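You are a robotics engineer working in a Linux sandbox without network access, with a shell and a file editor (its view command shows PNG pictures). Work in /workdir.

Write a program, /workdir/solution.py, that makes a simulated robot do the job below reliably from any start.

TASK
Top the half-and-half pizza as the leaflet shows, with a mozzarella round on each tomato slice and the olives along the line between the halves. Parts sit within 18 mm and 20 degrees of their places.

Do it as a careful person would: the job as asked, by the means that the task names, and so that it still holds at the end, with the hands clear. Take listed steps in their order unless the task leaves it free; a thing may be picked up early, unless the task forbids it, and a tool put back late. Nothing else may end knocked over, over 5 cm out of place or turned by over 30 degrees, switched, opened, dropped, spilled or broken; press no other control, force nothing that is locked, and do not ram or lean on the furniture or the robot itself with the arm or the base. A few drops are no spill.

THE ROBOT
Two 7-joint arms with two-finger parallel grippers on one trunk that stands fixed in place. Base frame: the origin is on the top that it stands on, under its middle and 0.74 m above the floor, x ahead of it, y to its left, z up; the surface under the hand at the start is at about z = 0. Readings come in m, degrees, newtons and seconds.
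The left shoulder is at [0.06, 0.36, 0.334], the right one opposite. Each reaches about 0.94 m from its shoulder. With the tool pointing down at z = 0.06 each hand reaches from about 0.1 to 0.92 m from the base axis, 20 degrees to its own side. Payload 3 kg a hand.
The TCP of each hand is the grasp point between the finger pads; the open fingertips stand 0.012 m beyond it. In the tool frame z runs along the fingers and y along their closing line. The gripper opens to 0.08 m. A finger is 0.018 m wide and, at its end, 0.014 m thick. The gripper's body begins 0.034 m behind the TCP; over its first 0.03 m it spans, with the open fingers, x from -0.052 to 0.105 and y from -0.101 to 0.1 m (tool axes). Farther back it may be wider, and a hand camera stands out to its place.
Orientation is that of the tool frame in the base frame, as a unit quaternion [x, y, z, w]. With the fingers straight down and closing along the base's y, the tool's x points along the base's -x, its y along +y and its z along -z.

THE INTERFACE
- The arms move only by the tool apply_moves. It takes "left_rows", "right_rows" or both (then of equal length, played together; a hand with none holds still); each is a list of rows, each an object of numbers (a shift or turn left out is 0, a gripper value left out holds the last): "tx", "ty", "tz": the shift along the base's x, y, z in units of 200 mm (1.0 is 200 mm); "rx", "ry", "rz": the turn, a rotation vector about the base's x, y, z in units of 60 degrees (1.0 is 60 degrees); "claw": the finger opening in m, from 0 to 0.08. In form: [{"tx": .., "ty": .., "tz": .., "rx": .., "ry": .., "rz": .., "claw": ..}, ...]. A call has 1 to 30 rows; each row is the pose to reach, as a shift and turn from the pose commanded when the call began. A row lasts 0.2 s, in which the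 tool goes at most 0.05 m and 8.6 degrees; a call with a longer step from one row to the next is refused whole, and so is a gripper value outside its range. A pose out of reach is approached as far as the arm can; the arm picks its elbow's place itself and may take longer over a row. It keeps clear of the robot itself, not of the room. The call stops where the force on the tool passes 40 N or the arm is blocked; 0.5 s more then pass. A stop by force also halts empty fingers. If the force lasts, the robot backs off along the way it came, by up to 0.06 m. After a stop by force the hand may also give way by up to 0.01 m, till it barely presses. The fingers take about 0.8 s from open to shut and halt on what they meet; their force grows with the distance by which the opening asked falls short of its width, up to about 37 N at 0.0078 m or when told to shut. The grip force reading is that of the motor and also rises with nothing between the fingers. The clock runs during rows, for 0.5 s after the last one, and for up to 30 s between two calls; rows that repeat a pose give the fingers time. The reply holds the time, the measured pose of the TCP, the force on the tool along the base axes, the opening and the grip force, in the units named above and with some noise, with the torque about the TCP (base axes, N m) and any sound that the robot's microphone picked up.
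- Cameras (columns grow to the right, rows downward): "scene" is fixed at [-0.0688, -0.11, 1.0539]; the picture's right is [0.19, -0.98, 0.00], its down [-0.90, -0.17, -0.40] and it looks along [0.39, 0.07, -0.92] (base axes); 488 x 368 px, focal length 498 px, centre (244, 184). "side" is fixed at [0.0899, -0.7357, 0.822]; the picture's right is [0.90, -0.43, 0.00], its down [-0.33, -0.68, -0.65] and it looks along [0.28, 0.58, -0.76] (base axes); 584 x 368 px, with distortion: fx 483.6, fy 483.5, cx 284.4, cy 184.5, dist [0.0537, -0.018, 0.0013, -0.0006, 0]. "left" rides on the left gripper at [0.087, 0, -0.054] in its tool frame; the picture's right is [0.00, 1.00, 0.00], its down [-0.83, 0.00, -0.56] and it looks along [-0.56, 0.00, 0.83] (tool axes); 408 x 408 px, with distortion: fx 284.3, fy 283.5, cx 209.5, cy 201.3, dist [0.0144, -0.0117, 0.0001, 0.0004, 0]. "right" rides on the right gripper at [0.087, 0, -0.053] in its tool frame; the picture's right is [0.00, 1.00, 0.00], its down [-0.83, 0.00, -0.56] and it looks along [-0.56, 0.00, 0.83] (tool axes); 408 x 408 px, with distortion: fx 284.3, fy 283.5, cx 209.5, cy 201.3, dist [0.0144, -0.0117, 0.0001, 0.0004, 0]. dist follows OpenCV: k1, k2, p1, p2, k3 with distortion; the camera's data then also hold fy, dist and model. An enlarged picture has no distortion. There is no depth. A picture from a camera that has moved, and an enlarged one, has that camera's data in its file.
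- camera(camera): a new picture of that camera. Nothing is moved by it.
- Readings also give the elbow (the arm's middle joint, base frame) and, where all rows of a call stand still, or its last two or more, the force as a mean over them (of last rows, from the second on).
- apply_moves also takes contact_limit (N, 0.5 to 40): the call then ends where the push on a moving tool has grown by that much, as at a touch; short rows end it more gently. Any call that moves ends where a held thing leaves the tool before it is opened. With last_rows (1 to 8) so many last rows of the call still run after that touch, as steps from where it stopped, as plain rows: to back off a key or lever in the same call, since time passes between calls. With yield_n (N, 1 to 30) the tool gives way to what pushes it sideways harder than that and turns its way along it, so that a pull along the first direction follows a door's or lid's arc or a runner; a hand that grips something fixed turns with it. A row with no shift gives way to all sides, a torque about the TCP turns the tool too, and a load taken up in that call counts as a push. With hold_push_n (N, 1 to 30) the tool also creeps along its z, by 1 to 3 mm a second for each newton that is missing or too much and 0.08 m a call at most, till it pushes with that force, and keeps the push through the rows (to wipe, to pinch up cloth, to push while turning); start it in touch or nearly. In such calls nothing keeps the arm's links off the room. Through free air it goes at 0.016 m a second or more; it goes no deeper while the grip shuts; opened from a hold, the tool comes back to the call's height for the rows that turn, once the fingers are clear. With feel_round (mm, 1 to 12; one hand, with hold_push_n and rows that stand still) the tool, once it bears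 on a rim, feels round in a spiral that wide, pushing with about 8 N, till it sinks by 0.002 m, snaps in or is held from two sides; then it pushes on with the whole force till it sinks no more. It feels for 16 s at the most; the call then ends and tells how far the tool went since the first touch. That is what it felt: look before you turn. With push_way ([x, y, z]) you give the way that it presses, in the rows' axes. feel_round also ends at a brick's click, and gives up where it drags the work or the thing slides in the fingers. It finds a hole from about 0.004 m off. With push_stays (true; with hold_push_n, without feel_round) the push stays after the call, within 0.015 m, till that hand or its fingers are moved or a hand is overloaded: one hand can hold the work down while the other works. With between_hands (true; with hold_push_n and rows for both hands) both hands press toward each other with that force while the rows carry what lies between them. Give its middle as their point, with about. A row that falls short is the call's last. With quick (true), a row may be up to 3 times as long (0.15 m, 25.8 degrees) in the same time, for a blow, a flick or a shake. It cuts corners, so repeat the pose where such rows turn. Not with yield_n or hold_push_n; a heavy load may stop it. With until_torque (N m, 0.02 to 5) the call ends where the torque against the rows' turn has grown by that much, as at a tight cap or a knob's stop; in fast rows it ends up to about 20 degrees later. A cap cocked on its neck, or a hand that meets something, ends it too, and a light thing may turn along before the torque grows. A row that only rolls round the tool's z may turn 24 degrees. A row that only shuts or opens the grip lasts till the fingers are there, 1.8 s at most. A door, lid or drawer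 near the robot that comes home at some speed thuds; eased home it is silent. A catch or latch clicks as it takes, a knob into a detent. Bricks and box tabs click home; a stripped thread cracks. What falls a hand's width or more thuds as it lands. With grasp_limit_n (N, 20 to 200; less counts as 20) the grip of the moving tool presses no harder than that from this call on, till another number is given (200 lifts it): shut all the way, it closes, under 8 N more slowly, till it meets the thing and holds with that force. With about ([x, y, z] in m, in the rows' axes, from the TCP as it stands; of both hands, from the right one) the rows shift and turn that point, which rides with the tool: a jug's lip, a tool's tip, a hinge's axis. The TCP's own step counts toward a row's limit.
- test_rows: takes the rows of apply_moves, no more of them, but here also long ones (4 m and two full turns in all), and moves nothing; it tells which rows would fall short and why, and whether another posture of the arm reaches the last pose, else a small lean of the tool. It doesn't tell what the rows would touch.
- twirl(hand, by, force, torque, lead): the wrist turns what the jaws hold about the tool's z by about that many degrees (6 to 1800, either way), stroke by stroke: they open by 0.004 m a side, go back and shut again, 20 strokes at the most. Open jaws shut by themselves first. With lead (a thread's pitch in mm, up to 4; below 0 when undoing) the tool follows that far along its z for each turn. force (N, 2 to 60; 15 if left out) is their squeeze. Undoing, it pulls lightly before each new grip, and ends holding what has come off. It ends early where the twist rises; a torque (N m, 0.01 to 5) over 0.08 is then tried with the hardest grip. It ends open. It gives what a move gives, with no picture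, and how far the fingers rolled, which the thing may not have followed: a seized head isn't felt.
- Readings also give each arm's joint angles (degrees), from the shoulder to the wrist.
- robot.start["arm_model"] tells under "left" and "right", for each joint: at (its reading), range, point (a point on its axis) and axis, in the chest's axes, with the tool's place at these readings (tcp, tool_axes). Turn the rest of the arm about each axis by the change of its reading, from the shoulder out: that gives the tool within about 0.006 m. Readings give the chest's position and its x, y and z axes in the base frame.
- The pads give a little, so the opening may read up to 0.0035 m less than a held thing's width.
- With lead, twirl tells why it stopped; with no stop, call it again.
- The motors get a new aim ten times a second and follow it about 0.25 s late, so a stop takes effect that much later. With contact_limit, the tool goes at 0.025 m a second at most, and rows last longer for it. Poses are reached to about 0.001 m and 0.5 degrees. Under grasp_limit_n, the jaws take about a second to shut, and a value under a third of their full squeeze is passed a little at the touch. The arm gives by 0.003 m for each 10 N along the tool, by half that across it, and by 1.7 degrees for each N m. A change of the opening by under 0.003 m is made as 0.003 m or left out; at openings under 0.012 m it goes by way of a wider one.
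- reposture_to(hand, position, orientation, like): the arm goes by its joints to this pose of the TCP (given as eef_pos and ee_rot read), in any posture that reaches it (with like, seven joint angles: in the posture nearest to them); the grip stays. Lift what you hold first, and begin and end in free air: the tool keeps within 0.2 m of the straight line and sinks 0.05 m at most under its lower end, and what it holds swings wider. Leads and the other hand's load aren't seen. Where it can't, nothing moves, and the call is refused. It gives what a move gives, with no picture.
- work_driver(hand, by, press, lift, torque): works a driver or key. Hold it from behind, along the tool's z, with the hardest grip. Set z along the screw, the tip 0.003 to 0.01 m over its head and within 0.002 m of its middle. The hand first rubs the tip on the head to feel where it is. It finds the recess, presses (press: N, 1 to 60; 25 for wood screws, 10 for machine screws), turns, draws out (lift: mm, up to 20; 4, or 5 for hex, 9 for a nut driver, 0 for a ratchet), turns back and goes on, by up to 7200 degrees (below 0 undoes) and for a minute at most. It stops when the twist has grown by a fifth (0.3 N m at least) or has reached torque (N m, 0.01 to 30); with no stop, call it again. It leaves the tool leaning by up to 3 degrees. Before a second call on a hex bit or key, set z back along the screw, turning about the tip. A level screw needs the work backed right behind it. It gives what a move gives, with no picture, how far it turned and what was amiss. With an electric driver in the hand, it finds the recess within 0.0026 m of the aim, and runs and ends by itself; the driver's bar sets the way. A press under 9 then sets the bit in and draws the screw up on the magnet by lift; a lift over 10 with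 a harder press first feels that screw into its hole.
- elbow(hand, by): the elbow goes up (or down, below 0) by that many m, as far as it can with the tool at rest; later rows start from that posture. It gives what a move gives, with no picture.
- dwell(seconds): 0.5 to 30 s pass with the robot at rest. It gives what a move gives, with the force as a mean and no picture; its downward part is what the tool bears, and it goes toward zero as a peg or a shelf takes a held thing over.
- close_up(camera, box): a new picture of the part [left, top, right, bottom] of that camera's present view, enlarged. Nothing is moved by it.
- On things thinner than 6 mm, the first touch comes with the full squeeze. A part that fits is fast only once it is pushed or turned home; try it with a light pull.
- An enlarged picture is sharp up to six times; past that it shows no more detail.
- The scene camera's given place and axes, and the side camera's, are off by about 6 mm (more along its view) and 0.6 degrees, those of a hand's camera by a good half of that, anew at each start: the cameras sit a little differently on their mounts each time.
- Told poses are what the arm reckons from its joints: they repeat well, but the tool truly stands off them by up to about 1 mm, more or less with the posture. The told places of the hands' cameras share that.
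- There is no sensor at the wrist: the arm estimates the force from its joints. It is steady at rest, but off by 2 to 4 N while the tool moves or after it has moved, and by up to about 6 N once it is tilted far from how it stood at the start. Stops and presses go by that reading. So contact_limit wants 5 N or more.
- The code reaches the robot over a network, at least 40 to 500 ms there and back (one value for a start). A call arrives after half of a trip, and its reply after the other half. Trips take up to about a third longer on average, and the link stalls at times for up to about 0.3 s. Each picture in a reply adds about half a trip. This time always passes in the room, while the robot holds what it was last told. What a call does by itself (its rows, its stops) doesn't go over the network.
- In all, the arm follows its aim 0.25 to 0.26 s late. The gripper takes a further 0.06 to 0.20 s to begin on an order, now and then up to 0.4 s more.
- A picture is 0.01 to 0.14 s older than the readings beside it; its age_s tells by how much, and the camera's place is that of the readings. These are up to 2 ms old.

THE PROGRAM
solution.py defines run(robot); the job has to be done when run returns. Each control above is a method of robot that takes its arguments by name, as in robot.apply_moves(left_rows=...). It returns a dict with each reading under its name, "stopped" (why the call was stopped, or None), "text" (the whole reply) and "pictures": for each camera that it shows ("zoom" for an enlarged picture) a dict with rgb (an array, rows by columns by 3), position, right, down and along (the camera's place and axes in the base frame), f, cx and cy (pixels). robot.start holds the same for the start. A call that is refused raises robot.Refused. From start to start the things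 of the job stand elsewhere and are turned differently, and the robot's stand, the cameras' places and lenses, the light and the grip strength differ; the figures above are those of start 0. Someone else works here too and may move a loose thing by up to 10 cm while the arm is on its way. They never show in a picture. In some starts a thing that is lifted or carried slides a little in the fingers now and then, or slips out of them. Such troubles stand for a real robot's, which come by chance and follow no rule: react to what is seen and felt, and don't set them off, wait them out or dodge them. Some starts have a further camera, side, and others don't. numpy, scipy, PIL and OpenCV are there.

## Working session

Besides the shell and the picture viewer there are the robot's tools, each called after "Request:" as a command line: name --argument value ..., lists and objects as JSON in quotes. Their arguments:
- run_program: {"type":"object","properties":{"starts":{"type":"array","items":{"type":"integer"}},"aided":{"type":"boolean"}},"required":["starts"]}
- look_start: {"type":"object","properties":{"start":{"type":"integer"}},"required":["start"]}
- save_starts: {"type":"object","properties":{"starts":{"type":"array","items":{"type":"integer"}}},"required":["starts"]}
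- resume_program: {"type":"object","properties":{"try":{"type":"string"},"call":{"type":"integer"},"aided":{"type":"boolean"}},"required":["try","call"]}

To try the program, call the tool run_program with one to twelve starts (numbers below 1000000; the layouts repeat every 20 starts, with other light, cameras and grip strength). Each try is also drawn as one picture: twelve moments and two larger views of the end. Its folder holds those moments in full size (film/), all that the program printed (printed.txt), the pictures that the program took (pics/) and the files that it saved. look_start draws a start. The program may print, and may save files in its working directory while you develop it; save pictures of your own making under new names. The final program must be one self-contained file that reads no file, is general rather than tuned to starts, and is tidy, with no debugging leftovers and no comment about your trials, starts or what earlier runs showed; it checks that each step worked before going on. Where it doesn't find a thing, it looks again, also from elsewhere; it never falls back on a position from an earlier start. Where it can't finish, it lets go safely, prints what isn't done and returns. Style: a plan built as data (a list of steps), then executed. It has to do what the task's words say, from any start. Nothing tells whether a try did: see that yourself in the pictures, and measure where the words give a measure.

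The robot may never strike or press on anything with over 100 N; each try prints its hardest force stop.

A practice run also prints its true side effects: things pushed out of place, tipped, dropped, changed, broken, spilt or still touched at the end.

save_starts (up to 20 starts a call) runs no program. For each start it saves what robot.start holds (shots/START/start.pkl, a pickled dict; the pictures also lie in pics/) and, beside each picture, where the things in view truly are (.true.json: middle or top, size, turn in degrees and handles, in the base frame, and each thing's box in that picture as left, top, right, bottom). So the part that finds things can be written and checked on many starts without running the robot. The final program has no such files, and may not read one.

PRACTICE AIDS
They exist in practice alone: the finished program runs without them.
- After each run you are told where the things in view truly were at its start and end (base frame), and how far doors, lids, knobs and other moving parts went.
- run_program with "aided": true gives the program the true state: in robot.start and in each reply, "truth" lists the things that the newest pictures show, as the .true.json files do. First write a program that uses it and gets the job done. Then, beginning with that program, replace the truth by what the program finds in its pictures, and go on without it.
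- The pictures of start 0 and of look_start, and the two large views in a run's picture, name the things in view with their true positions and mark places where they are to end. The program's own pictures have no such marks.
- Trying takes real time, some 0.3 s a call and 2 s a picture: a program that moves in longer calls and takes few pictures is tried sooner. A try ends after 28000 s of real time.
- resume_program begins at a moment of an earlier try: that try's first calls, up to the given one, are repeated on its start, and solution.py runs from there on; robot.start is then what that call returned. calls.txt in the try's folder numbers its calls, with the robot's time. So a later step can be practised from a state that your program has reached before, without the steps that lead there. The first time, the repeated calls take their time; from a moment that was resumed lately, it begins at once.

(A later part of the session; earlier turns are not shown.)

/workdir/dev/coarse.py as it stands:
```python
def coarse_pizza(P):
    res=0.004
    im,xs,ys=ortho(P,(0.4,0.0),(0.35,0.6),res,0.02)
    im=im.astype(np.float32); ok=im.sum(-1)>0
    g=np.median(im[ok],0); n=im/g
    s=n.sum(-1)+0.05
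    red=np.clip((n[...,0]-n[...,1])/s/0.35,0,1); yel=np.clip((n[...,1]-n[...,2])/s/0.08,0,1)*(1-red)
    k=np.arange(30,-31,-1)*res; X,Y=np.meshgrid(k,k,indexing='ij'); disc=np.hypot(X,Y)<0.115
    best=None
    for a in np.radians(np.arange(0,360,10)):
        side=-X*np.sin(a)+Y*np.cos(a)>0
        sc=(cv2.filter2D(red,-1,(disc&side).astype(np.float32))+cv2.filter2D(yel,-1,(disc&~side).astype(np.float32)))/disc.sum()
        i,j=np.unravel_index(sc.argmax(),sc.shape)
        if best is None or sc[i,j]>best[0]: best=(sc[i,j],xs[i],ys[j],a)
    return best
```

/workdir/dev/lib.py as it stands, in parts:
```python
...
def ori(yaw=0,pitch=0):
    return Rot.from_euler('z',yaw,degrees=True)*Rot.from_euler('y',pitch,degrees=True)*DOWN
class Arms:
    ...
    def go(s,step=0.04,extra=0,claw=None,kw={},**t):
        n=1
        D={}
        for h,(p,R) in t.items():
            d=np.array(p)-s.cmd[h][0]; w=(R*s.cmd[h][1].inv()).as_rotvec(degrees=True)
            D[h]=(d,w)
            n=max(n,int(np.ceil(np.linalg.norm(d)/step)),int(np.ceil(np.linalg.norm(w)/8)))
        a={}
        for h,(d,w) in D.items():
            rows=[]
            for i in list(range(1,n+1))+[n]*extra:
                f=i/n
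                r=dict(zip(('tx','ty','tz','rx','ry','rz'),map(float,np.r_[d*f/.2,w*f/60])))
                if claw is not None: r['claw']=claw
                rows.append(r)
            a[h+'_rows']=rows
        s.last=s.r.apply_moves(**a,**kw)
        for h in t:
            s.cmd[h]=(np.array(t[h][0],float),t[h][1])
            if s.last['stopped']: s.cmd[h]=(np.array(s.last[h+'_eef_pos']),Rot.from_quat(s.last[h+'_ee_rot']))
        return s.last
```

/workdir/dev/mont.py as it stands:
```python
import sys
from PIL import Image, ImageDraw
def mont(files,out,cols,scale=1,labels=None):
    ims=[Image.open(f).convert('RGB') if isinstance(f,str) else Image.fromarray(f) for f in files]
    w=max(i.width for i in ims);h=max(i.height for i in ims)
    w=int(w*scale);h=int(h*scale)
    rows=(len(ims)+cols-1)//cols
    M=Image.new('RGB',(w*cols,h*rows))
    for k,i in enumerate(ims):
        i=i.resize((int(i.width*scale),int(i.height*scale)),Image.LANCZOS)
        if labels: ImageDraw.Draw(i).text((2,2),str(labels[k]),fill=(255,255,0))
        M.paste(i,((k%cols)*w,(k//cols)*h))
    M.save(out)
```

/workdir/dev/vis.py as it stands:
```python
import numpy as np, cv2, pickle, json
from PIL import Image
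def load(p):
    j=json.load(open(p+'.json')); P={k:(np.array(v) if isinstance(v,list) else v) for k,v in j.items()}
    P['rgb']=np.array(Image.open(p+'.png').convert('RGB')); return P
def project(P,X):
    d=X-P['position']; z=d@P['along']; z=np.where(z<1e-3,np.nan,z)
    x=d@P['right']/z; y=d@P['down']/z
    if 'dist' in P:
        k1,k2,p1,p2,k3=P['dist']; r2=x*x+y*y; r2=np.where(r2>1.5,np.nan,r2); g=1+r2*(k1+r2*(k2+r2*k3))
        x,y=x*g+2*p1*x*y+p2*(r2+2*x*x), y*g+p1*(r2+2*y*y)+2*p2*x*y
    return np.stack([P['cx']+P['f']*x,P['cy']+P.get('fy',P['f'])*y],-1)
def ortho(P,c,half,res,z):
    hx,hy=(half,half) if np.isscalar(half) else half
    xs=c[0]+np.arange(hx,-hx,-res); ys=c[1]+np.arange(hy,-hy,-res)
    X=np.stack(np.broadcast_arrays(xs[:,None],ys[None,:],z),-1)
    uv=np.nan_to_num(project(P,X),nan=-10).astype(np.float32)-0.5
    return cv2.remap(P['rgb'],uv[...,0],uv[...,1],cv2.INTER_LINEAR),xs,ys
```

```bash
cd /workdir; cat runs/007_start0/printed.txt | head -c 6000
```

```text
{'stopped': None, 'text': 'left hand would fall short: row 1 (row 1: joint 4 at its end (1 is at the shoulder); short by 0.098 m and 0.0 degrees; another posture of the arm reaches the last pose)', 'left hand would fall short': 'row 1 (row 1: joint 4 at its end (1 is at the shoulder); short by 0.098 m and 0.0 degrees; another posture of the arm reaches the last pose)', 'pictures': {}}
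0 left hand would fall short: row 1 (row 1: joint 2, 4 at its end (1 is at the shoulder); short by 0.193 m and 0.0 degrees; no clear posture reaches the last pose from here)
0 R right hand would fall short: row 1 (row 1: the arm would meet the robot's body; short by 0.027 m and 0.0 degrees; no clear posture reaches the last pose from here; it does with the tool turned by [21.0, 21.0, 0.0] degrees about the base axes)
60 left hand would fall short: row 1 (row 1: joint 2, 4 at its end (1 is at the shoulder); short by 0.193 m and 36.0 degrees; no clear posture reaches the last pose from here)
60 R right hand would fall short: row 1 (row 1: the arm would meet the robot's body; short by 0.071 m and 6.0 degrees; no clear posture reaches the last pose from here)
90 left hand would fall short: row 1 (row 1: joint 2, 4 at its end (1 is at the shoulder); short by 0.193 m and 54.0 degrees; no clear posture reaches the last pose from here; it does with the tool turned by [21.0, 21.0, 0.0] degrees about the base axes)
90 R right hand would fall short: row 1 (row 1: the arm would meet the robot's body; short by 0.039 m and 5.0 degrees; no clear posture reaches the last pose from here; it does with the tool turned by [21.0, 21.0, 0.0] degrees about the base axes)
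-90 left hand would fall short: row 1 (row 1: joint 2, 4 at its end (1 is at the shoulder); short by 0.193 m and 54.0 degrees; no clear posture reaches the last pose from here; it does with the tool turned by [21.0, 21.0, 0.0] degrees about the base axes)
-90 R right hand would fall short: row 1 (row 1: the arm would meet the robot's body; short by 0.105 m and 12.0 degrees; no clear posture reaches the last pose from here; it does with the tool turned by [21.0, 21.0, 0.0] degrees about the base axes)
-135 left hand would fall short: row 1 (row 1: joint 2, 4 at its end (1 is at the shoulder); short by 0.194 m and 81.0 degrees; no clear posture reaches the last pose from here)
-135 R right hand would fall short: row 1 (row 1: the arm would meet the robot's body; short by 0.227 m and 41.0 degrees; no clear posture reaches the last pose from here)
135 left hand would fall short: row 1 (row 1: joint 2, 4 at its end (1 is at the shoulder); short by 0.194 m and 81.0 degrees; no clear posture reaches the last pose from here; it does with the tool turned by [0.0, 15.0, 0.0] degrees about the base axes)
135 R right hand would fall short: row 1 (row 1: the arm would meet the robot's body; short by 0.015 m and 3.0 degrees; no clear posture reaches the last pose from here; it does with the tool turned by [11.0, 11.0, 0.0] degrees about the base axes)
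180 left hand would fall short: row 1 (row 1: joint 2, 4 at its end (1 is at the shoulder); short by 0.194 m and 108.0 degrees; no clear posture reaches the last pose from here; it does with the tool turned by [0.0, 15.0, 0.0] degrees about the base axes)
180 R right hand would fall short: row 1 (row 1: the arm would meet the robot's body; short by 0.026 m and 6.0 degrees; no clear posture reaches the last pose from here; it does with the tool turned by [0.0, 15.0, 0.0] degrees about the base axes)
{'stopped': None, 'clock': 8.3, 'left_eef_pos': [0.2941, 0.2646, 0.1801], 'left_ee_rot': [0.003, 1.0, -0.002, 0.002], 'left_force': [1.9, -1.4, -2.3], 'left_ft_torque': [0.1, 0.22, 0.06], 'left_gripper_width': 0.08, 'left_grip_force': 0.1, 'left_joint angles': [-33.7, -93.4, 76.0, 173.9, 76.7, 94.8, -28.0], 'left_elbow': [-0.1592, 0.1179, 0.3349], 'left hand out of reach, approached as far as the arm can': 'row 4 (row 4: joint 4 at its end (1 is at the shoulder); short by 0.024 m and 0.0 degrees)', "left joints allow a turn about the tool's z of": [180.0, -10.0]}
```

```bash
cd /workdir; cat dev/lib.py dev/vis.py > solution.py; cat >> solution.py <<'E'
def run(robot):
    A=Arms(robot)
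    y=-0.09
    A.go(left=([0.36,0.26,0.12],ori(-20,25)),right=([0.4,-0.3,0.15],ori(25)))
    def zoom(cam,p,w):
        uv=project(robot.start['pictures'][cam],np.array(p)); robot.close_up(camera=cam,box=[uv[0]-w*1.3,uv[1]-w,uv[0]+w*1.3,uv[1]+w])
    A.go(right=([0.25,-0.45,0.3],ori(-25,-80)))if 0 else None
    zoom('side',[0.4,-0.3,0.2],100)
    A.go(right=([0.4,-0.3,0.15],ori(-25)))
    zoom('side',[0.4,-0.3,0.2],100)
    A.go(right=([0.4,-0.3,0.15],ori(-25)*Rot.from_euler('x',-40,degrees=True)))
    zoom('side',[0.4,-0.3,0.17],100)
    A.go(right=([0.4,-0.3,0.15],ori(-25)*Rot.from_euler('x',40,degrees=True)))
    zoom('side',[0.4,-0.3,0.17],100)
    A.go(right=([0.4,-0.3,0.2],ori(0)))
    def test(h,poses):
        rows=[]
        for p,R in poses:
            d=np.array(p)-A.cmd[h][0]; w=(R*A.cmd[h][1].inv()).as_rotvec(degrees=True)
            rows.append(dict(zip(('tx','ty','tz','rx','ry','rz'),map(float,np.r_[d/.2,w/60]))))
        return robot.test_rows(**{h+'_rows':rows})['text']
    for az in (-38,0):
      for tilt in (0,15,25,35,45):
        for dy in (0,45):
          for z in (0.018,0.07):
            rs=np.arange(0.31,0.10,-0.01)
            t=test('left',[([0.06+r*np.cos(np.radians(az)),0.36+r*np.sin(np.radians(az)),z],ori(az+dy,tilt)) for r in rs])
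            import re
            m=re.search(r'\(row (\d+): ([^;]*)',t)
            print(az,tilt,dy,z,(round(rs[int(m.group(1))-1],2),m.group(2)[:30]) if m else t)
E
```

```text
(no output)
```

Request:
run_program --starts '[0]'

```text
start 0: the program ran to its end; ended at 19 s after 49 calls; force stops 0; side effects: none; picture: runs/008_start0/film.png
truly, at the start (base frame, m): calabresa slice middle [0.241, 0.284, 0.009], turned -168.0 degrees; calabresa slice middle [0.306, 0.287, 0.009], turned -107.0 degrees; calabresa slice middle [0.366, 0.29, 0.009], turned -92.0 degrees; calabresa slice middle [0.43, 0.295, 0.009], turned -121.0 degrees; mushroom cap middle [0.27, 0.187, 0.012], turned -157.0 degrees; mushroom cap middle [0.342, 0.189, 0.012], turned 16.0 degrees; mushroom cap middle [0.409, 0.192, 0.012], turned 34.0 degrees; tomato slice middle [0.329, -0.437, 0.009], turned 135.0 degrees; tomato slice middle [0.39, -0.434, 0.009], turned -159.0 degrees; tomato slice middle [0.449, -0.433, 0.009], turned -82.0 degrees; tomato slice middle [0.513, -0.434, 0.009], turned -109.0 degrees; mozzarella round middle [0.328, -0.375, 0.01], turned -68.0 degrees; mozzarella round middle [0.391, -0.375, 0.01], turned -149.0 degrees; mozzarella round middle [0.452, -0.375, 0.01], turned 73.0 degrees; mozzarella round middle [0.514, -0.375, 0.01], turned 2.0 degrees; black olive middle [0.358, -0.321, 0.014], turned -131.0 degrees
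truly, at the end (base frame, m): calabresa slice middle [0.241, 0.284, 0.009], turned -168.0 degrees; calabresa slice middle [0.306, 0.287, 0.009], turned -107.0 degrees; calabresa slice middle [0.366, 0.29, 0.009], turned -92.0 degrees; calabresa slice middle [0.43, 0.295, 0.009], turned -121.0 degrees; mushroom cap middle [0.27, 0.187, 0.012], turned -157.0 degrees; mushroom cap middle [0.342, 0.189, 0.012], turned 16.0 degrees; mushroom cap middle [0.409, 0.192, 0.012], turned 34.0 degrees; tomato slice middle [0.329, -0.437, 0.009], turned 135.0 degrees; tomato slice middle [0.39, -0.434, 0.009], turned -159.0 degrees; tomato slice middle [0.449, -0.433, 0.009], turned -82.0 degrees; tomato slice middle [0.513, -0.434, 0.009], turned -109.0 degrees; mozzarella round middle [0.328, -0.375, 0.01], turned -68.0 degrees; mozzarella round middle [0.391, -0.375, 0.01], turned -149.0 degrees; mozzarella round middle [0.452, -0.375, 0.01], turned 73.0 degrees; mozzarella round middle [0.514, -0.375, 0.01], turned 2.0 degrees; black olive middle [0.358, -0.321, 0.014], turned -131.0 degrees
e arm would meet the robot's")
-38 0 45 0.07 (np.float64(0.24), 'joint 4 at its end (1 is at th')
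-38 15 0 0.018 (np.float64(0.2), "the arm would meet the robot's")
-38 15 0 0.07 (np.float64(0.19), 'joint 4 at its end (1 is at th')
-38 15 45 0.018 (np.float64(0.18), 'joint 4 at its end (1 is at th')
-38 15 45 0.07 (np.float64(0.21), 'joint 4 at its end (1 is at th')
-38 25 0 0.018 (np.float64(0.17), "the arm would meet the robot's")
-38 25 0 0.07 (np.float64(0.15), 'joint 4 at its end (1 is at th')
-38 25 45 0.018 (np.float64(0.15), "the arm would meet the robot's")
-38 25 45 0.07 (np.float64(0.17), 'joint 4 at its end (1 is at th')
-38 35 0 0.018 (np.float64(0.15), "the arm would meet the robot's")
-38 35 0 0.07 (np.float64(0.11), 'joint 4 at its end (1 is at th')
-38 35 45 0.018 (np.float64(0.14), "the arm would meet the robot's")
-38 35 45 0.07 (np.float64(0.14), "the arm would meet the robot's")
-38 45 0 0.018 (np.float64(0.13), "the arm would meet the robot's")
-38 45 0 0.07 (np.float64(0.11), 'joint 4 at its end (1 is at th')
-38 45 45 0.018 (np.float64(0.13), "the arm would meet the robot's")
-38 45 45 0.07 (np.float64(0.14), "the arm would meet the robot's")
0 0 0 0.018 (np.float64(0.2), 'joint 4, 6 at its end (1 is at')
0 0 0 0.07 (np.float64(0.24), 'joint 4 at its end (1 is at th')
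0 0 45 0.018 (np.float64(0.16), "the arm would meet the robot's")
0 0 45 0.07 (np.float64(0.24), 'joint 4 at its end (1 is at th')
0 15 0 0.018 (np.float64(0.18), "the arm would meet the robot's")
0 15 0 0.07 (np.float64(0.19), "the arm would meet the robot's")
0 15 45 0.018 (np.float64(0.18), 'joint 4 at its end (1 is at th')
0 15 45 0.07 (np.float64(0.21), 'joint 4 at its end (1 is at th')
0 25 0 0.018 (np.float64(0.17), "the arm would meet the robot's")
0 25 0 0.07 (np.float64(0.16), "the arm would meet the robot's")
0 25 45 0.018 (np.float64(0.15), "the arm would meet the robot's")
0 25 45 0.07 (np.float64(0.17), 'joint 4 at its end (1 is at th')
0 35 0 0.018 (np.float64(0.14), "the arm would meet the robot's")
0 35 0 0.07 (np.float64(0.12), "the arm would meet the robot's")
0 35 45 0.018 (np.float64(0.14), "the arm would meet the robot's")
0 35 45 0.07 (np.float64(0.14), "the arm would meet the robot's")
0 45 0 0.018 (np.float64(0.13), "the arm would meet the robot's")
0 45 0 0.07 (np.float64(0.11), 'joint 4 at its end (1 is at th')
0 45 45 0.018 (np.float64(0.13), "the arm would meet the robot's")
0 45 45 0.07 (np.float64(0.14), "the arm would meet the robot's")
```

```bash
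cd /workdir/dev; head -12 ../runs/008_start0/printed.txt; python3 -c "
from mont import *
import glob
f=sorted(glob.glob('../runs/008_start0/pics/*zoom.png'))
mont(f,'m1.png',2,1.1)
"
```

```text
-38 0 0 0.018 (np.float64(0.21), "the arm would meet the robot's")
-38 0 0 0.07 (np.float64(0.24), 'joint 4 at its end (1 is at th')
-38 0 45 0.018 (np.float64(0.17), "the arm would meet the robot's")
-38 0 45 0.07 (np.float64(0.24), 'joint 4 at its end (1 is at th')
-38 15 0 0.018 (np.float64(0.2), "the arm would meet the robot's")
-38 15 0 0.07 (np.float64(0.19), 'joint 4 at its end (1 is at th')
-38 15 45 0.018 (np.float64(0.18), 'joint 4 at its end (1 is at th')
-38 15 45 0.07 (np.float64(0.21), 'joint 4 at its end (1 is at th')
-38 25 0 0.018 (np.float64(0.17), "the arm would meet the robot's")
-38 25 0 0.07 (np.float64(0.15), 'joint 4 at its end (1 is at th')
-38 25 45 0.018 (np.float64(0.15), "the arm would meet the robot's")
-38 25 45 0.07 (np.float64(0.17), 'joint 4 at its end (1 is at th')
```

View /workdir/dev/m1.png

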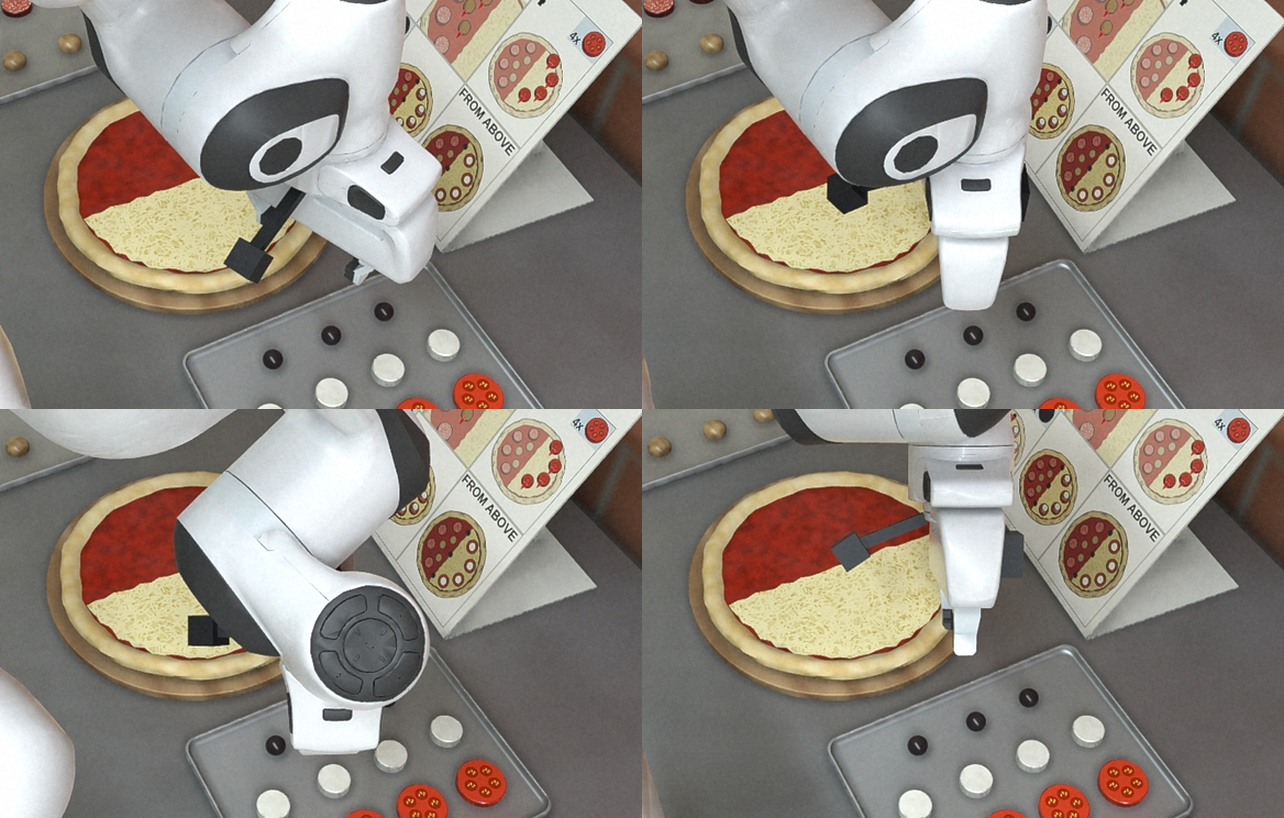

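```bash
cd /workdir; cat dev/lib.py dev/vis.py dev/coarse.py > solution.py; cat >> solution.py <<'E'
def run(robot):
    A=Arms(robot)
    T=robot.start['truth']
    x,y=0.38,-0.09
    A.go(left=([0.36,y+0.33,0.2],ori(-20,25)),right=([0.36,y-0.33,0.2],ori(0,25)))
    def rep(tag,h):
        r=A.last; print(tag,r[h+'_eef_pos'][2],r[h+'_force'][2],r[h+'_gripper_width'],r[h+'_grip_force'],r['stopped'],[k for k in r if 'reach' in k] or '')
    for name,k,h,w,up,tx,ty,yaw,tilt,yaw2 in [('calabresa slice',0,'left',0.04,0.0015,0.0805,0.0465,-15,40,0),('calabresa slice',3,'left',0.04,0.0015,-0.0805,0.0465,0,0,0),('mushroom cap',2,'left',0.029,0.0015,0,0.049,0,0,0),('tomato slice',3,'right',0.046,0.0015,0.08,-0.046,0,0,0),('tomato slice',0,'right',0.046,0.0015,-0.08,-0.046,-20,25,0),('mozzarella round',3,'right',0.03,0.002,0.0,-0.08,0,0,0),('black olive',0,'right',0.02,0.004,0,0,0,20,0)]:
        t=sorted([t for t in T if t['name']==name],key=lambda t:t['centre'][0])[k]; p=np.array(t['centre']); R=ori(yaw,tilt)
        depth=0.012*np.cos(np.radians(tilt))+0.009*np.sin(np.radians(tilt))
        def go(xy,z,**k): return A.go(**{h:([xy[0],xy[1],z],R)},**k)
        go((0.34,y+(0.33 if h=='left' else -0.3)),0.09)
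        go(p,0.075,claw=w+0.012,extra=2); robot.camera(camera=h)
        z=0.004+depth+up
        go(p,z,step=0.01,extra=1); rep(name+' down',h); print(A.last[h+'_joint angles'],A.last[h+'_elbow'])
        for c in (w,w-0.0035,w-0.007,w-0.012):
            go(p,z,claw=c,extra=1); rep('  c %.4f'%c,h)
        go(p,0.075,step=0.02,extra=1); rep('  up',h); robot.camera(camera=h)
        q=(x+tx,y+ty); R=ori(yaw2,tilt)
        go(q,0.075,extra=1); rep('  over',h); robot.camera(camera=h)
        z=0.022+depth+up
        go(q,z,step=0.01,extra=1);rep('  dn',h)
        go(q,z,claw=w+0.006,extra=2)
        go(q,0.1,step=0.02,extra=1); r=robot.camera(camera=h)
        go((0.36,y+(0.33 if h=='left' else -0.3)),0.12)
    A.go(right=([x,y,0.22],ori(0,25)),claw=0.08,extra=1); robot.camera(camera='right')
    A.go(right=([0.36,y-0.33,0.28],ori()))
E
```

```text
(no output)
```

Request:
run_program --starts '[18]' --aided true

```text
start 18: the program ran to its end; ended at 188 s after 123 calls; force stops 0; side effects: meio tomato broken; meio tomato broken; meio buffalo broken; meio olive broken; picture: runs/009_start18/film.png
truly, at the start (base frame, m): calabresa slice middle [0.176, 0.269, 0.009], turned -165.0 degrees; calabresa slice middle [0.241, 0.277, 0.009], turned -104.0 degrees; calabresa slice middle [0.3, 0.282, 0.009], turned -89.0 degrees; calabresa slice middle [0.364, 0.292, 0.009], turned -118.0 degrees; mushroom cap middle [0.211, 0.174, 0.012], turned -154.0 degrees; mushroom cap middle [0.283, 0.18, 0.012], turned 19.0 degrees; mushroom cap middle [0.349, 0.187, 0.012], turned 37.0 degrees; tomato slice middle [0.244, -0.453, 0.009], turned 130.0 degrees; tomato slice middle [0.305, -0.456, 0.009], turned -164.0 degrees; tomato slice middle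 [0.364, -0.46, 0.009], turned -88.0 degrees; tomato slice middle [0.427, -0.467, 0.009], turned -114.0 degrees; mozzarella round middle [0.248, -0.392, 0.01], turned -73.0 degrees; mozzarella round middle [0.31, -0.398, 0.01], turned -154.0 degrees; mozzarella round middle [0.371, -0.403, 0.01], turned 68.0 degrees; mozzarella round middle [0.434, -0.408, 0.01], turned -3.0 degrees; black olive middle [0.283, -0.341, 0.014], turned -136.0 degrees
truly, at the end (base frame, m): calabresa slice middle [0.176, 0.269, 0.009], turned -165.0 degrees; calabresa slice middle [0.241, 0.277, 0.009], turned -104.0 degrees; calabresa slice middle [0.3, 0.282, 0.009], turned -89.0 degrees; calabresa slice middle [0.364, 0.292, 0.009], turned -118.0 degrees; mushroom cap middle [0.211, 0.174, 0.012], turned -154.0 degrees; mushroom cap middle [0.283, 0.18, 0.012], turned 19.0 degrees; mushroom cap middle [0.362, 0.242, 0.012], turned 36.0 degrees; tomato slice middle [0.3, -0.136, 0.026], turned 151.0 degrees; tomato slice middle [0.305, -0.456, 0.009], turned -164.0 degrees; tomato slice middle [0.364, -0.46, 0.009], turned -88.0 degrees; tomato slice middle [0.427, -0.466, 0.009], turned -113.0 degrees; mozzarella round middle [0.248, -0.392, 0.01], turned -73.0 degrees; mozzarella round middle [0.31, -0.398, 0.01], turned -154.0 degrees; mozzarella round middle [0.372, -0.403, 0.01], turned 68.0 degrees; mozzarella round middle [0.379, -0.169, 0.028], turned -3.0 degrees; black olive middle [0.38, -0.089, 0.032], turned -136.0 degrees
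0.0 None 
  c 0.0220 0.048 0.3 0.022 0.0 None 
  c 0.0170 0.048 0.2 0.017 0.0 None 
  up 0.1061 0.3 0.017 0.0 None 
  over 0.1057 -0.1 0.017 0.0 None 
  dn 0.0662 0.9 0.017 0.1 None 
tomato slice down 0.017 -0.1 0.058 0.0 None 
[-118.2, -49.5, 119.3, 147.6, 87.2, 41.6, -73.6] [0.2491, -0.1589, 0.508]
  c 0.0460 0.017 -0.1 0.046 0.0 None 
  c 0.0425 0.0171 0.3 0.0424 1.6 stopped in row 2 (right hand): the held thing left the tool; the commanded pose is now the measured one 
  c 0.0390 0.0171 0.4 0.0378 6.5 stopped in row 2 (right hand): the held thing left the tool; the commanded pose is now the measured one 
  c 0.0340 0.0171 -0.2 0.032 31.8 stopped in row 2 (right hand): the held thing left the tool; the commanded pose is now the measured one 
  up 0.0753 -0.2 0.0335 0.0 None 
  over 0.0747 -0.6 0.0335 0.1 None 
  dn 0.0357 0.4 0.0335 0.1 None 
tomato slice down 0.0205 -0.8 0.0575 0.1 None 
[-119.9, -35.3, 118.4, 165.7, 61.2, 43.8, -45.7] [0.23, -0.2098, 0.5693]
  c 0.0460 0.0205 -0.7 0.0455 0.1 None 
  c 0.0425 0.0205 -0.3 0.0417 1.7 stopped in row 2 (right hand): the held thing left the tool; the commanded pose is now the measured one 
  c 0.0390 0.0205 -0.8 0.0385 1.1 stopped in row 2 (right hand): the held thing left the tool; the commanded pose is now the measured one 
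  c 0.0340 0.0205 -0.6 0.0328 4.1 stopped in row 2 (right hand): the held thing left the tool; the commanded pose is now the measured one 
  up 0.075 -2.1 0.0333 6.1 None 
  over 0.0748 -2.8 0.0333 6.3 None 
  dn 0.0379 -2.0 0.0333 5.4 None 
mozzarella round down 0.018 0.5 0.0423 0.0 None 
[-124.1, -34.2, 132.3, 149.2, 76.4, 25.3, -61.6] [0.2361, -0.2092, 0.5638]
  c 0.0300 0.018 0.5 0.0303 0.0 None 
  c 0.0265 0.018 0.6 0.027 8.8 None 
  c 0.0230 0.018 0.9 0.0187 23.2 stopped in row 2 (right hand): the held thing left the tool; the commanded pose is now the measured one 
  c 0.0180 0.018 0.6 0.0192 7.7 None 
  up 0.0755 -0.3 0.0192 7.7 None 
  over 0.0749 -0.5 0.0192 7.6 None 
  dn 0.0359 -0.7 0.0192 7.7 None 
black olive down 0.0224 -1.0 0.0322 0.1 None 
[-114.9, -17.2, 133.5, 168.2, 44.8, 26.6, -26.8] [0.176, -0.251, 0.6189]
  c 0.0200 0.0224 -1.1 0.0203 0.0 None 
  c 0.0165 0.0224 -1.1 0.0178 12.8 None 
  c 0.0130 0.0224 -1.1 0.0127 8.7 stopped in row 2 (right hand): the held thing left the tool; the commanded pose is now the measured one 
  c 0.0080 0.0224 -1.1 0.012 26.2 None 
  up 0.0748 -2.4 0.012 25.4 None 
  over 0.0749 -1.6 0.012 25.9 None 
  dn 0.0407 -0.2 0.012 25.2 None
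```

```bash
cd /workdir/dev; head -32 ../runs/009_start18/printed.txt; python3 -c "
from mont import *
import glob
f=sorted(glob.glob('../runs/009_start18/pics/*.png'))[4:]
mont(f[:12]+f[16:20]+f[-2:],'m1.png',6,0.75)
"
```

```text
calabresa slice down 0.051 0.6 0.052 0.1 None ['left hand out of reach, approached as far as the arm can']
[9.8, 3.9, 19.8, 172.8, 11.8, 43.1, 3.3] [0.1529, 0.3159, 0.6441]
  c 0.0400 0.0511 0.7 0.04 0.1 None 
  c 0.0365 0.0511 0.6 0.036 0.0 None 
  c 0.0330 0.051 0.7 0.033 0.0 None 
  c 0.0280 0.051 0.6 0.0279 0.0 None 
  up 0.1056 -0.6 0.0279 0.1 None 
  over 0.1055 -0.3 0.0279 0.0 None 
  dn 0.0688 0.6 0.0279 0.1 None 
calabresa slice down 0.0484 0.2 0.052 0.0 None 
[-25.7, 10.5, 25.6, 166.3, -47.3, 6.2, 46.6] [0.193, 0.3851, 0.631]
  c 0.0400 0.0484 0.1 0.04 0.1 None 
  c 0.0365 0.0484 0.2 0.036 0.1 None 
  c 0.0330 0.0483 0.2 0.033 0.0 None 
  c 0.0280 0.0483 0.1 0.0279 0.1 None 
  up 0.1061 0.0 0.0279 0.1 None 
  over 0.1058 1.3 0.0279 0.1 None 
  dn 0.0662 1.4 0.0279 0.1 None 
mushroom cap down 0.0482 0.2 0.041 0.1 None 
[-17.7, 14.5, 35.7, 161.5, -51.8, 10.7, 68.4] [0.2118, 0.358, 0.623]
  c 0.0290 0.0481 0.2 0.029 0.0 None 
  c 0.0255 0.0481 0.3 0.026 0.0 None 
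  c 0.0220 0.048 0.3 0.022 0.0 None 
  c 0.0170 0.048 0.2 0.017 0.0 None 
  up 0.1061 0.3 0.017 0.0 None 
  over 0.1057 -0.1 0.017 0.0 None 
  dn 0.0662 0.9 0.017 0.1 None 
tomato slice down 0.017 -0.1 0.058 0.0 None 
[-118.2, -49.5, 119.3, 147.6, 87.2, 41.6, -73.6] [0.2491, -0.1589, 0.508]
  c 0.0460 0.017 -0.1 0.046 0.0 None 
  c 0.0425 0.0171 0.3 0.0424 1.6 stopped in row 2 (right hand): the held thing left the tool; the commanded pose is now the measured one 
  c 0.0390 0.0171 0.4 0.0378 6.5 stopped in row 2 (right hand): the held thing left the tool; the commanded pose is now the measured one 
```

View /workdir/dev/m1.png

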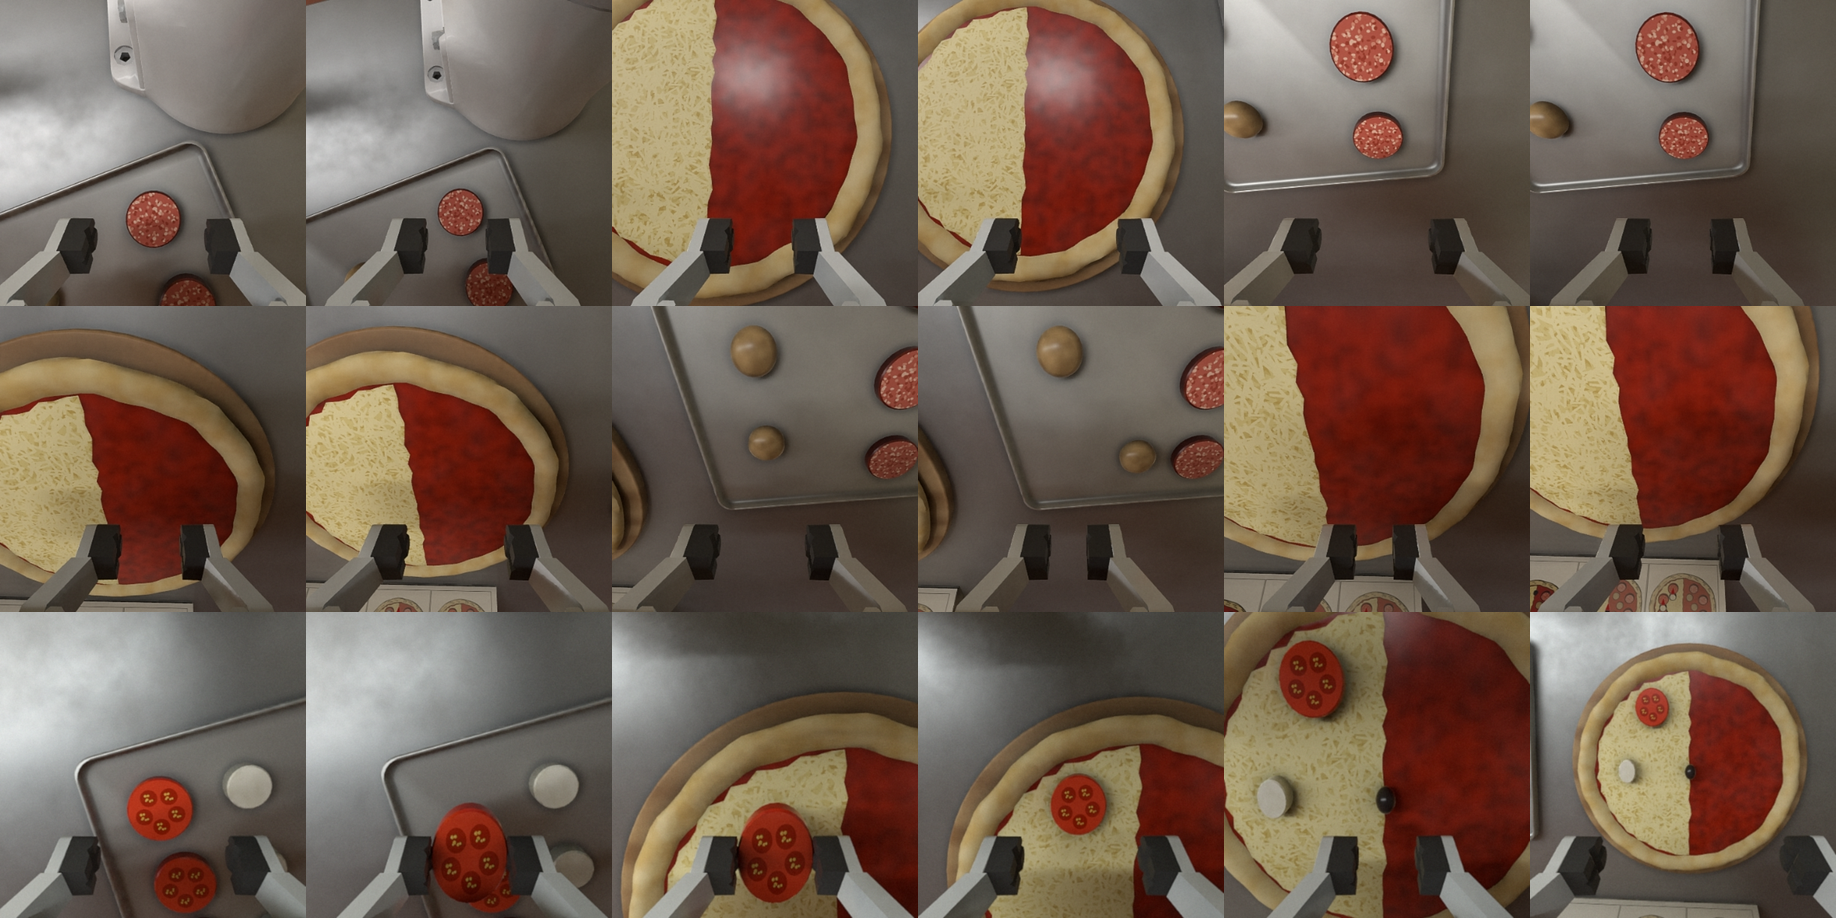

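```bash
cd /workdir; python3 - <<'E'
s=open('dev/lib.py').read()
s=s.replace("if s.last['stopped']: s.cmd","if s.last['stopped'] or any('reach' in k for k in s.last):\n                print('ABN',s.last['stopped'],[v for k,v in s.last.items() if 'reach' in k]); s.cmd")
open('dev/lib.py','w').write(s)
E
cat dev/lib.py > solution.py; cat >> solution.py <<'E'
def run(robot):
    A=Arms(robot)
    T=robot.start['truth']
    A.go(left=([0.45,0.33,0.2],ori(0,0)),right=([0.45,-0.36,0.2],ori(0,0)))
    out=[]
    for name,h,w,up,ks in [('calabresa slice','left',40,0.0015,[(3,2),(2,3),(1,4)]),('mushroom cap','left',29,0.0015,[(2,2),(1,3),(0,4)]),('tomato slice','right',46,0.0015,[(3,1),(2,2),(1,3),(0,4)]),('mozzarella round','right',30,0.002,[(3,2),(2,3),(1,4)]),('black olive','right',20,0.004,[(0,3)])]:
      for k,dep in ks:
        t=sorted([t for t in T if t['name']==name],key=lambda t:t['centre'][0])[k]; p=np.array(t['centre']); R=ori(0)
        def go(xy,z,**k): return A.go(**{h:([xy[0],xy[1],z],R)},**k)
        go(p,0.05,claw=(w+8)/1000,extra=1)
        z=0.004+0.012+up
        go(p,z,step=0.01,extra=1)
        s=name[:4]+' %d:'%dep
        for d in list(range(0,dep+1))+[1,2]:
            if d>dep: continue
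            r=go(p,z,claw=(w-d)/1000,extra=1); s+=' [%d %.1f %.1fN]'%(w-d,r[h+'_gripper_width']*1000,r[h+'_grip_force'])
            go(p,z,claw=(w+4)/1000)
        out.append(s)
        go(p,0.05,step=0.02)
    print('\n'.join(out))
E
```

```text
(no output)
```

Request:
run_program --starts '[16]' --aided true

```text
start 16: the program ran to its end; ended at 261 s after 205 calls; force stops 0; side effects: meio mushroom broken; meio mushroom broken; meio buffalo broken; meio olive broken; picture: runs/010_start16/film.png
truly, at the start (base frame, m): calabresa slice middle [0.326, 0.36, 0.009], turned -179.0 degrees; calabresa slice middle [0.39, 0.351, 0.009], turned -119.0 degrees; calabresa slice middle [0.449, 0.341, 0.009], turned -104.0 degrees; calabresa slice middle [0.513, 0.333, 0.009], turned -133.0 degrees; mushroom cap middle [0.335, 0.26, 0.012], turned -169.0 degrees; mushroom cap middle [0.406, 0.247, 0.012], turned 4.0 degrees; mushroom cap middle [0.472, 0.236, 0.012], turned 22.0 degrees; tomato slice middle [0.313, -0.401, 0.009], turned 137.0 degrees; tomato slice middle [0.374, -0.396, 0.009], turned -157.0 degrees; tomato slice middle [0.433, -0.393, 0.009], turned -80.0 degrees; tomato slice middle [0.496, -0.392, 0.009], turned -107.0 degrees; mozzarella round middle [0.309, -0.339, 0.01], turned -65.0 degrees; mozzarella round middle [0.372, -0.337, 0.01], turned -147.0 degrees; mozzarella round middle [0.433, -0.335, 0.01], turned 75.0 degrees; mozzarella round middle [0.496, -0.332, 0.01], turned 4.0 degrees; black olive middle [0.338, -0.284, 0.014], turned -129.0 degrees
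truly, at the end (base frame, m): calabresa slice middle [0.326, 0.36, 0.009], turned -179.0 degrees; calabresa slice middle [0.39, 0.351, 0.009], turned -119.0 degrees; calabresa slice middle [0.449, 0.341, 0.009], turned -103.0 degrees; calabresa slice middle [0.514, 0.333, 0.009], turned -132.0 degrees; mushroom cap middle [0.335, 0.26, 0.012], turned -167.0 degrees; mushroom cap middle [0.406, 0.248, 0.012], turned 5.0 degrees; mushroom cap middle [0.472, 0.235, 0.012], turned 22.0 degrees; tomato slice middle [0.313, -0.401, 0.009], turned 136.0 degrees; tomato slice middle [0.374, -0.396, 0.009], turned -155.0 degrees; tomato slice middle [0.433, -0.393, 0.009], turned -80.0 degrees; tomato slice middle [0.496, -0.392, 0.009], turned -107.0 degrees; mozzarella round middle [0.309, -0.339, 0.01], turned -65.0 degrees; mozzarella round middle [0.372, -0.337, 0.01], turned -147.0 degrees; mozzarella round middle [0.434, -0.335, 0.01], turned 79.0 degrees; mozzarella round middle [0.496, -0.332, 0.01], turned 5.0 degrees; black olive middle [0.338, -0.284, 0.014], turned -129.0 degrees
ABN stopped in row 2 (left hand): the held thing left the tool; the commanded pose is now the measured one []
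ABN stopped in row 2 (left hand): the held thing left the tool; the commanded pose is now the measured one []
ABN stopped in row 2 (left hand): the held thing left the tool; the commanded pose is now the measured one []
ABN stopped in row 2 (left hand): the held thing left the tool; the commanded pose is now the measured one []
ABN stopped in row 2 (right hand): the held thing left the tool; the commanded pose is now the measured one []
ABN stopped in row 2 (right hand): the held thing left the tool; the commanded pose is now the measured one []
ABN stopped in row 2 (right hand): the held thing left the tool; the commanded pose is now the measured one []
ABN stopped in row 2 (right hand): the held thing left the tool; the commanded pose is now the measured one []
ABN stopped in row 2 (right hand): the held thing left the tool; the commanded pose is now the measured one []
ABN stopped in row 2 (right hand): the held thing left the tool; the commanded pose is now the measured one []
cala 2: [40 39.9 0.1N] [39 39.5 1.8N] [38 38.6 1.8N] [39 38.9 1.3N] [38 38.2 0.9N]
cala 3: [40 40.1 0.2N] [39 39.3 0.1N] [38 36.3 1.8N] [37 37.8 2.5N] [39 39.1 0.6N] [38 38.9 2.6N]
cala 4: [40 39.9 0.6N] [39 39.1 0.6N] [38 35.7 3.3N] [37 33.4 1.5N] [36 36.1 1.4N] [39 39.3 0.0N] [38 39.3 0.1N]
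mush 2: [29 29.2 0.0N] [28 27.7 0.0N] [27 26.7 0.1N] [28 27.7 0.0N] [27 26.7 0.1N]
mush 3: [29 29.0 0.7N] [28 28.3 1.3N] [27 23.5 17.1N] [26 26.5 0.1N] [28 28.6 0.2N] [27 27.5 0.0N]
mush 4: [29 28.6 0.0N] [28 28.6 0.1N] [27 22.9 15.3N] [26 26.0 0.1N] [25 25.2 0.3N] [28 28.1 0.0N] [27 27.3 0.1N]
toma 1: [46 46.0 0.0N] [45 45.4 1.1N] [45 45.4 0.1N]
toma 2: [46 46.4 0.1N] [45 45.4 0.0N] [44 42.4 1.4N] [45 44.9 1.1N] [44 44.3 0.8N]
toma 3: [46 46.2 0.0N] [45 45.4 0.0N] [44 42.4 1.0N] [43 42.0 1.6N] [45 45.1 0.0N] [44 44.1 0.5N]
toma 4: [46 46.0 0.0N] [45 45.1 0.7N] [44 41.6 3.3N] [43 42.6 0.1N] [42 42.0 1.0N] [45 45.1 0.0N] [44 42.2 1.3N]
mozz 2: [30 30.2 0.0N] [29 28.1 4.5N] [28 29.0 1.9N] [29 29.2 0.8N] [28 24.6 18.6N]
mozz 3: [30 30.4 0.1N] [29 29.4 0.1N] [28 27.9 0.1N] [27 27.3 0.9N] [29 29.4 0.1N] [28 28.3 0.1N]
mozz 4: [30 30.2 0.2N] [29 29.2 0.2N] [28 28.3 0.7N] [27 24.1 20.2N] [26 23.9 21.7N] [29 28.8 0.1N] [28 27.7 0.1N]
blac 3: [20 19.7 0.5N] [19 19.3 1.4N] [18 14.7 22.4N] [17 16.8 0.7N] [19 18.9 0.1N] [18 17.8 0.1N]
```

```bash
cd /workdir; sed -i "s/print('ABN',s.last\['stopped'\],\[v for k,v in s.last.items() if 'reach' in k\]); /[print('ABN',v) for k,v in s.last.items() if 'reach' in k]; /" dev/lib.py
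cat dev/lib.py > solution.py; cat >> solution.py <<'E'
def run(robot):
    A=Arms(robot)
    T=robot.start['truth']
    A.go(left=([0.45,0.33,0.2],ori(0,0)),right=([0.45,-0.36,0.2],ori(0,0)))
    out=[]
    S={'a':[4,0,4,-1,4,-2,4,0,4,-1],'b':[3,0,-3,4,0,4,-1],'c':[2,-1,4,1,-2,4,0,4,-1],'d':[4,-1.5,4,-3,4,0,4,-1]}
    for name,h,w,up,ks in [('calabresa slice','left',40,0.0015,'abc'),('mushroom cap','left',29,0.0015,'abc'),('tomato slice','right',46,0.0015,'abcd'),('mozzarella round','right',30,0.002,'abcd'),('black olive','right',20,0.004,'c')]:
      for k,sq in enumerate(ks):
        t=sorted([t for t in T if t['name']==name],key=lambda t:-t['centre'][0])[k]; p=np.array(t['centre']); R=ori(0)
        def go(xy,z,**k): return A.go(**{h:([xy[0],xy[1],z],R)},**k)
        go(p,0.05,claw=(w+8)/1000,extra=1)
        z=0.004+0.012+up
        go(p,z,step=0.01,extra=1)
        s=name[:4]+' '+sq+':'
        for d in S[sq]:
            t0=A.last['clock']
            r=go(p,z,claw=(w+d)/1000)
            if d>0: s+=' (%.1f)'%(r[h+'_gripper_width']*1000); continue
            r2=robot.dwell(seconds=0.5)
            s+=' [%g%s %.1f/%.1f %.1f/%.1fN]'%(w+d,'!' if r['stopped'] else '',r[h+'_gripper_width']*1000,r2[h+'_gripper_width']*1000,r[h+'_grip_force'],r2[h+'_grip_force'])
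        go(p,z,claw=(w+6)/1000)
        out.append(s)
        go(p,0.05,step=0.02)
    print('\n'.join(out))
E
```

```text
(no output)
```

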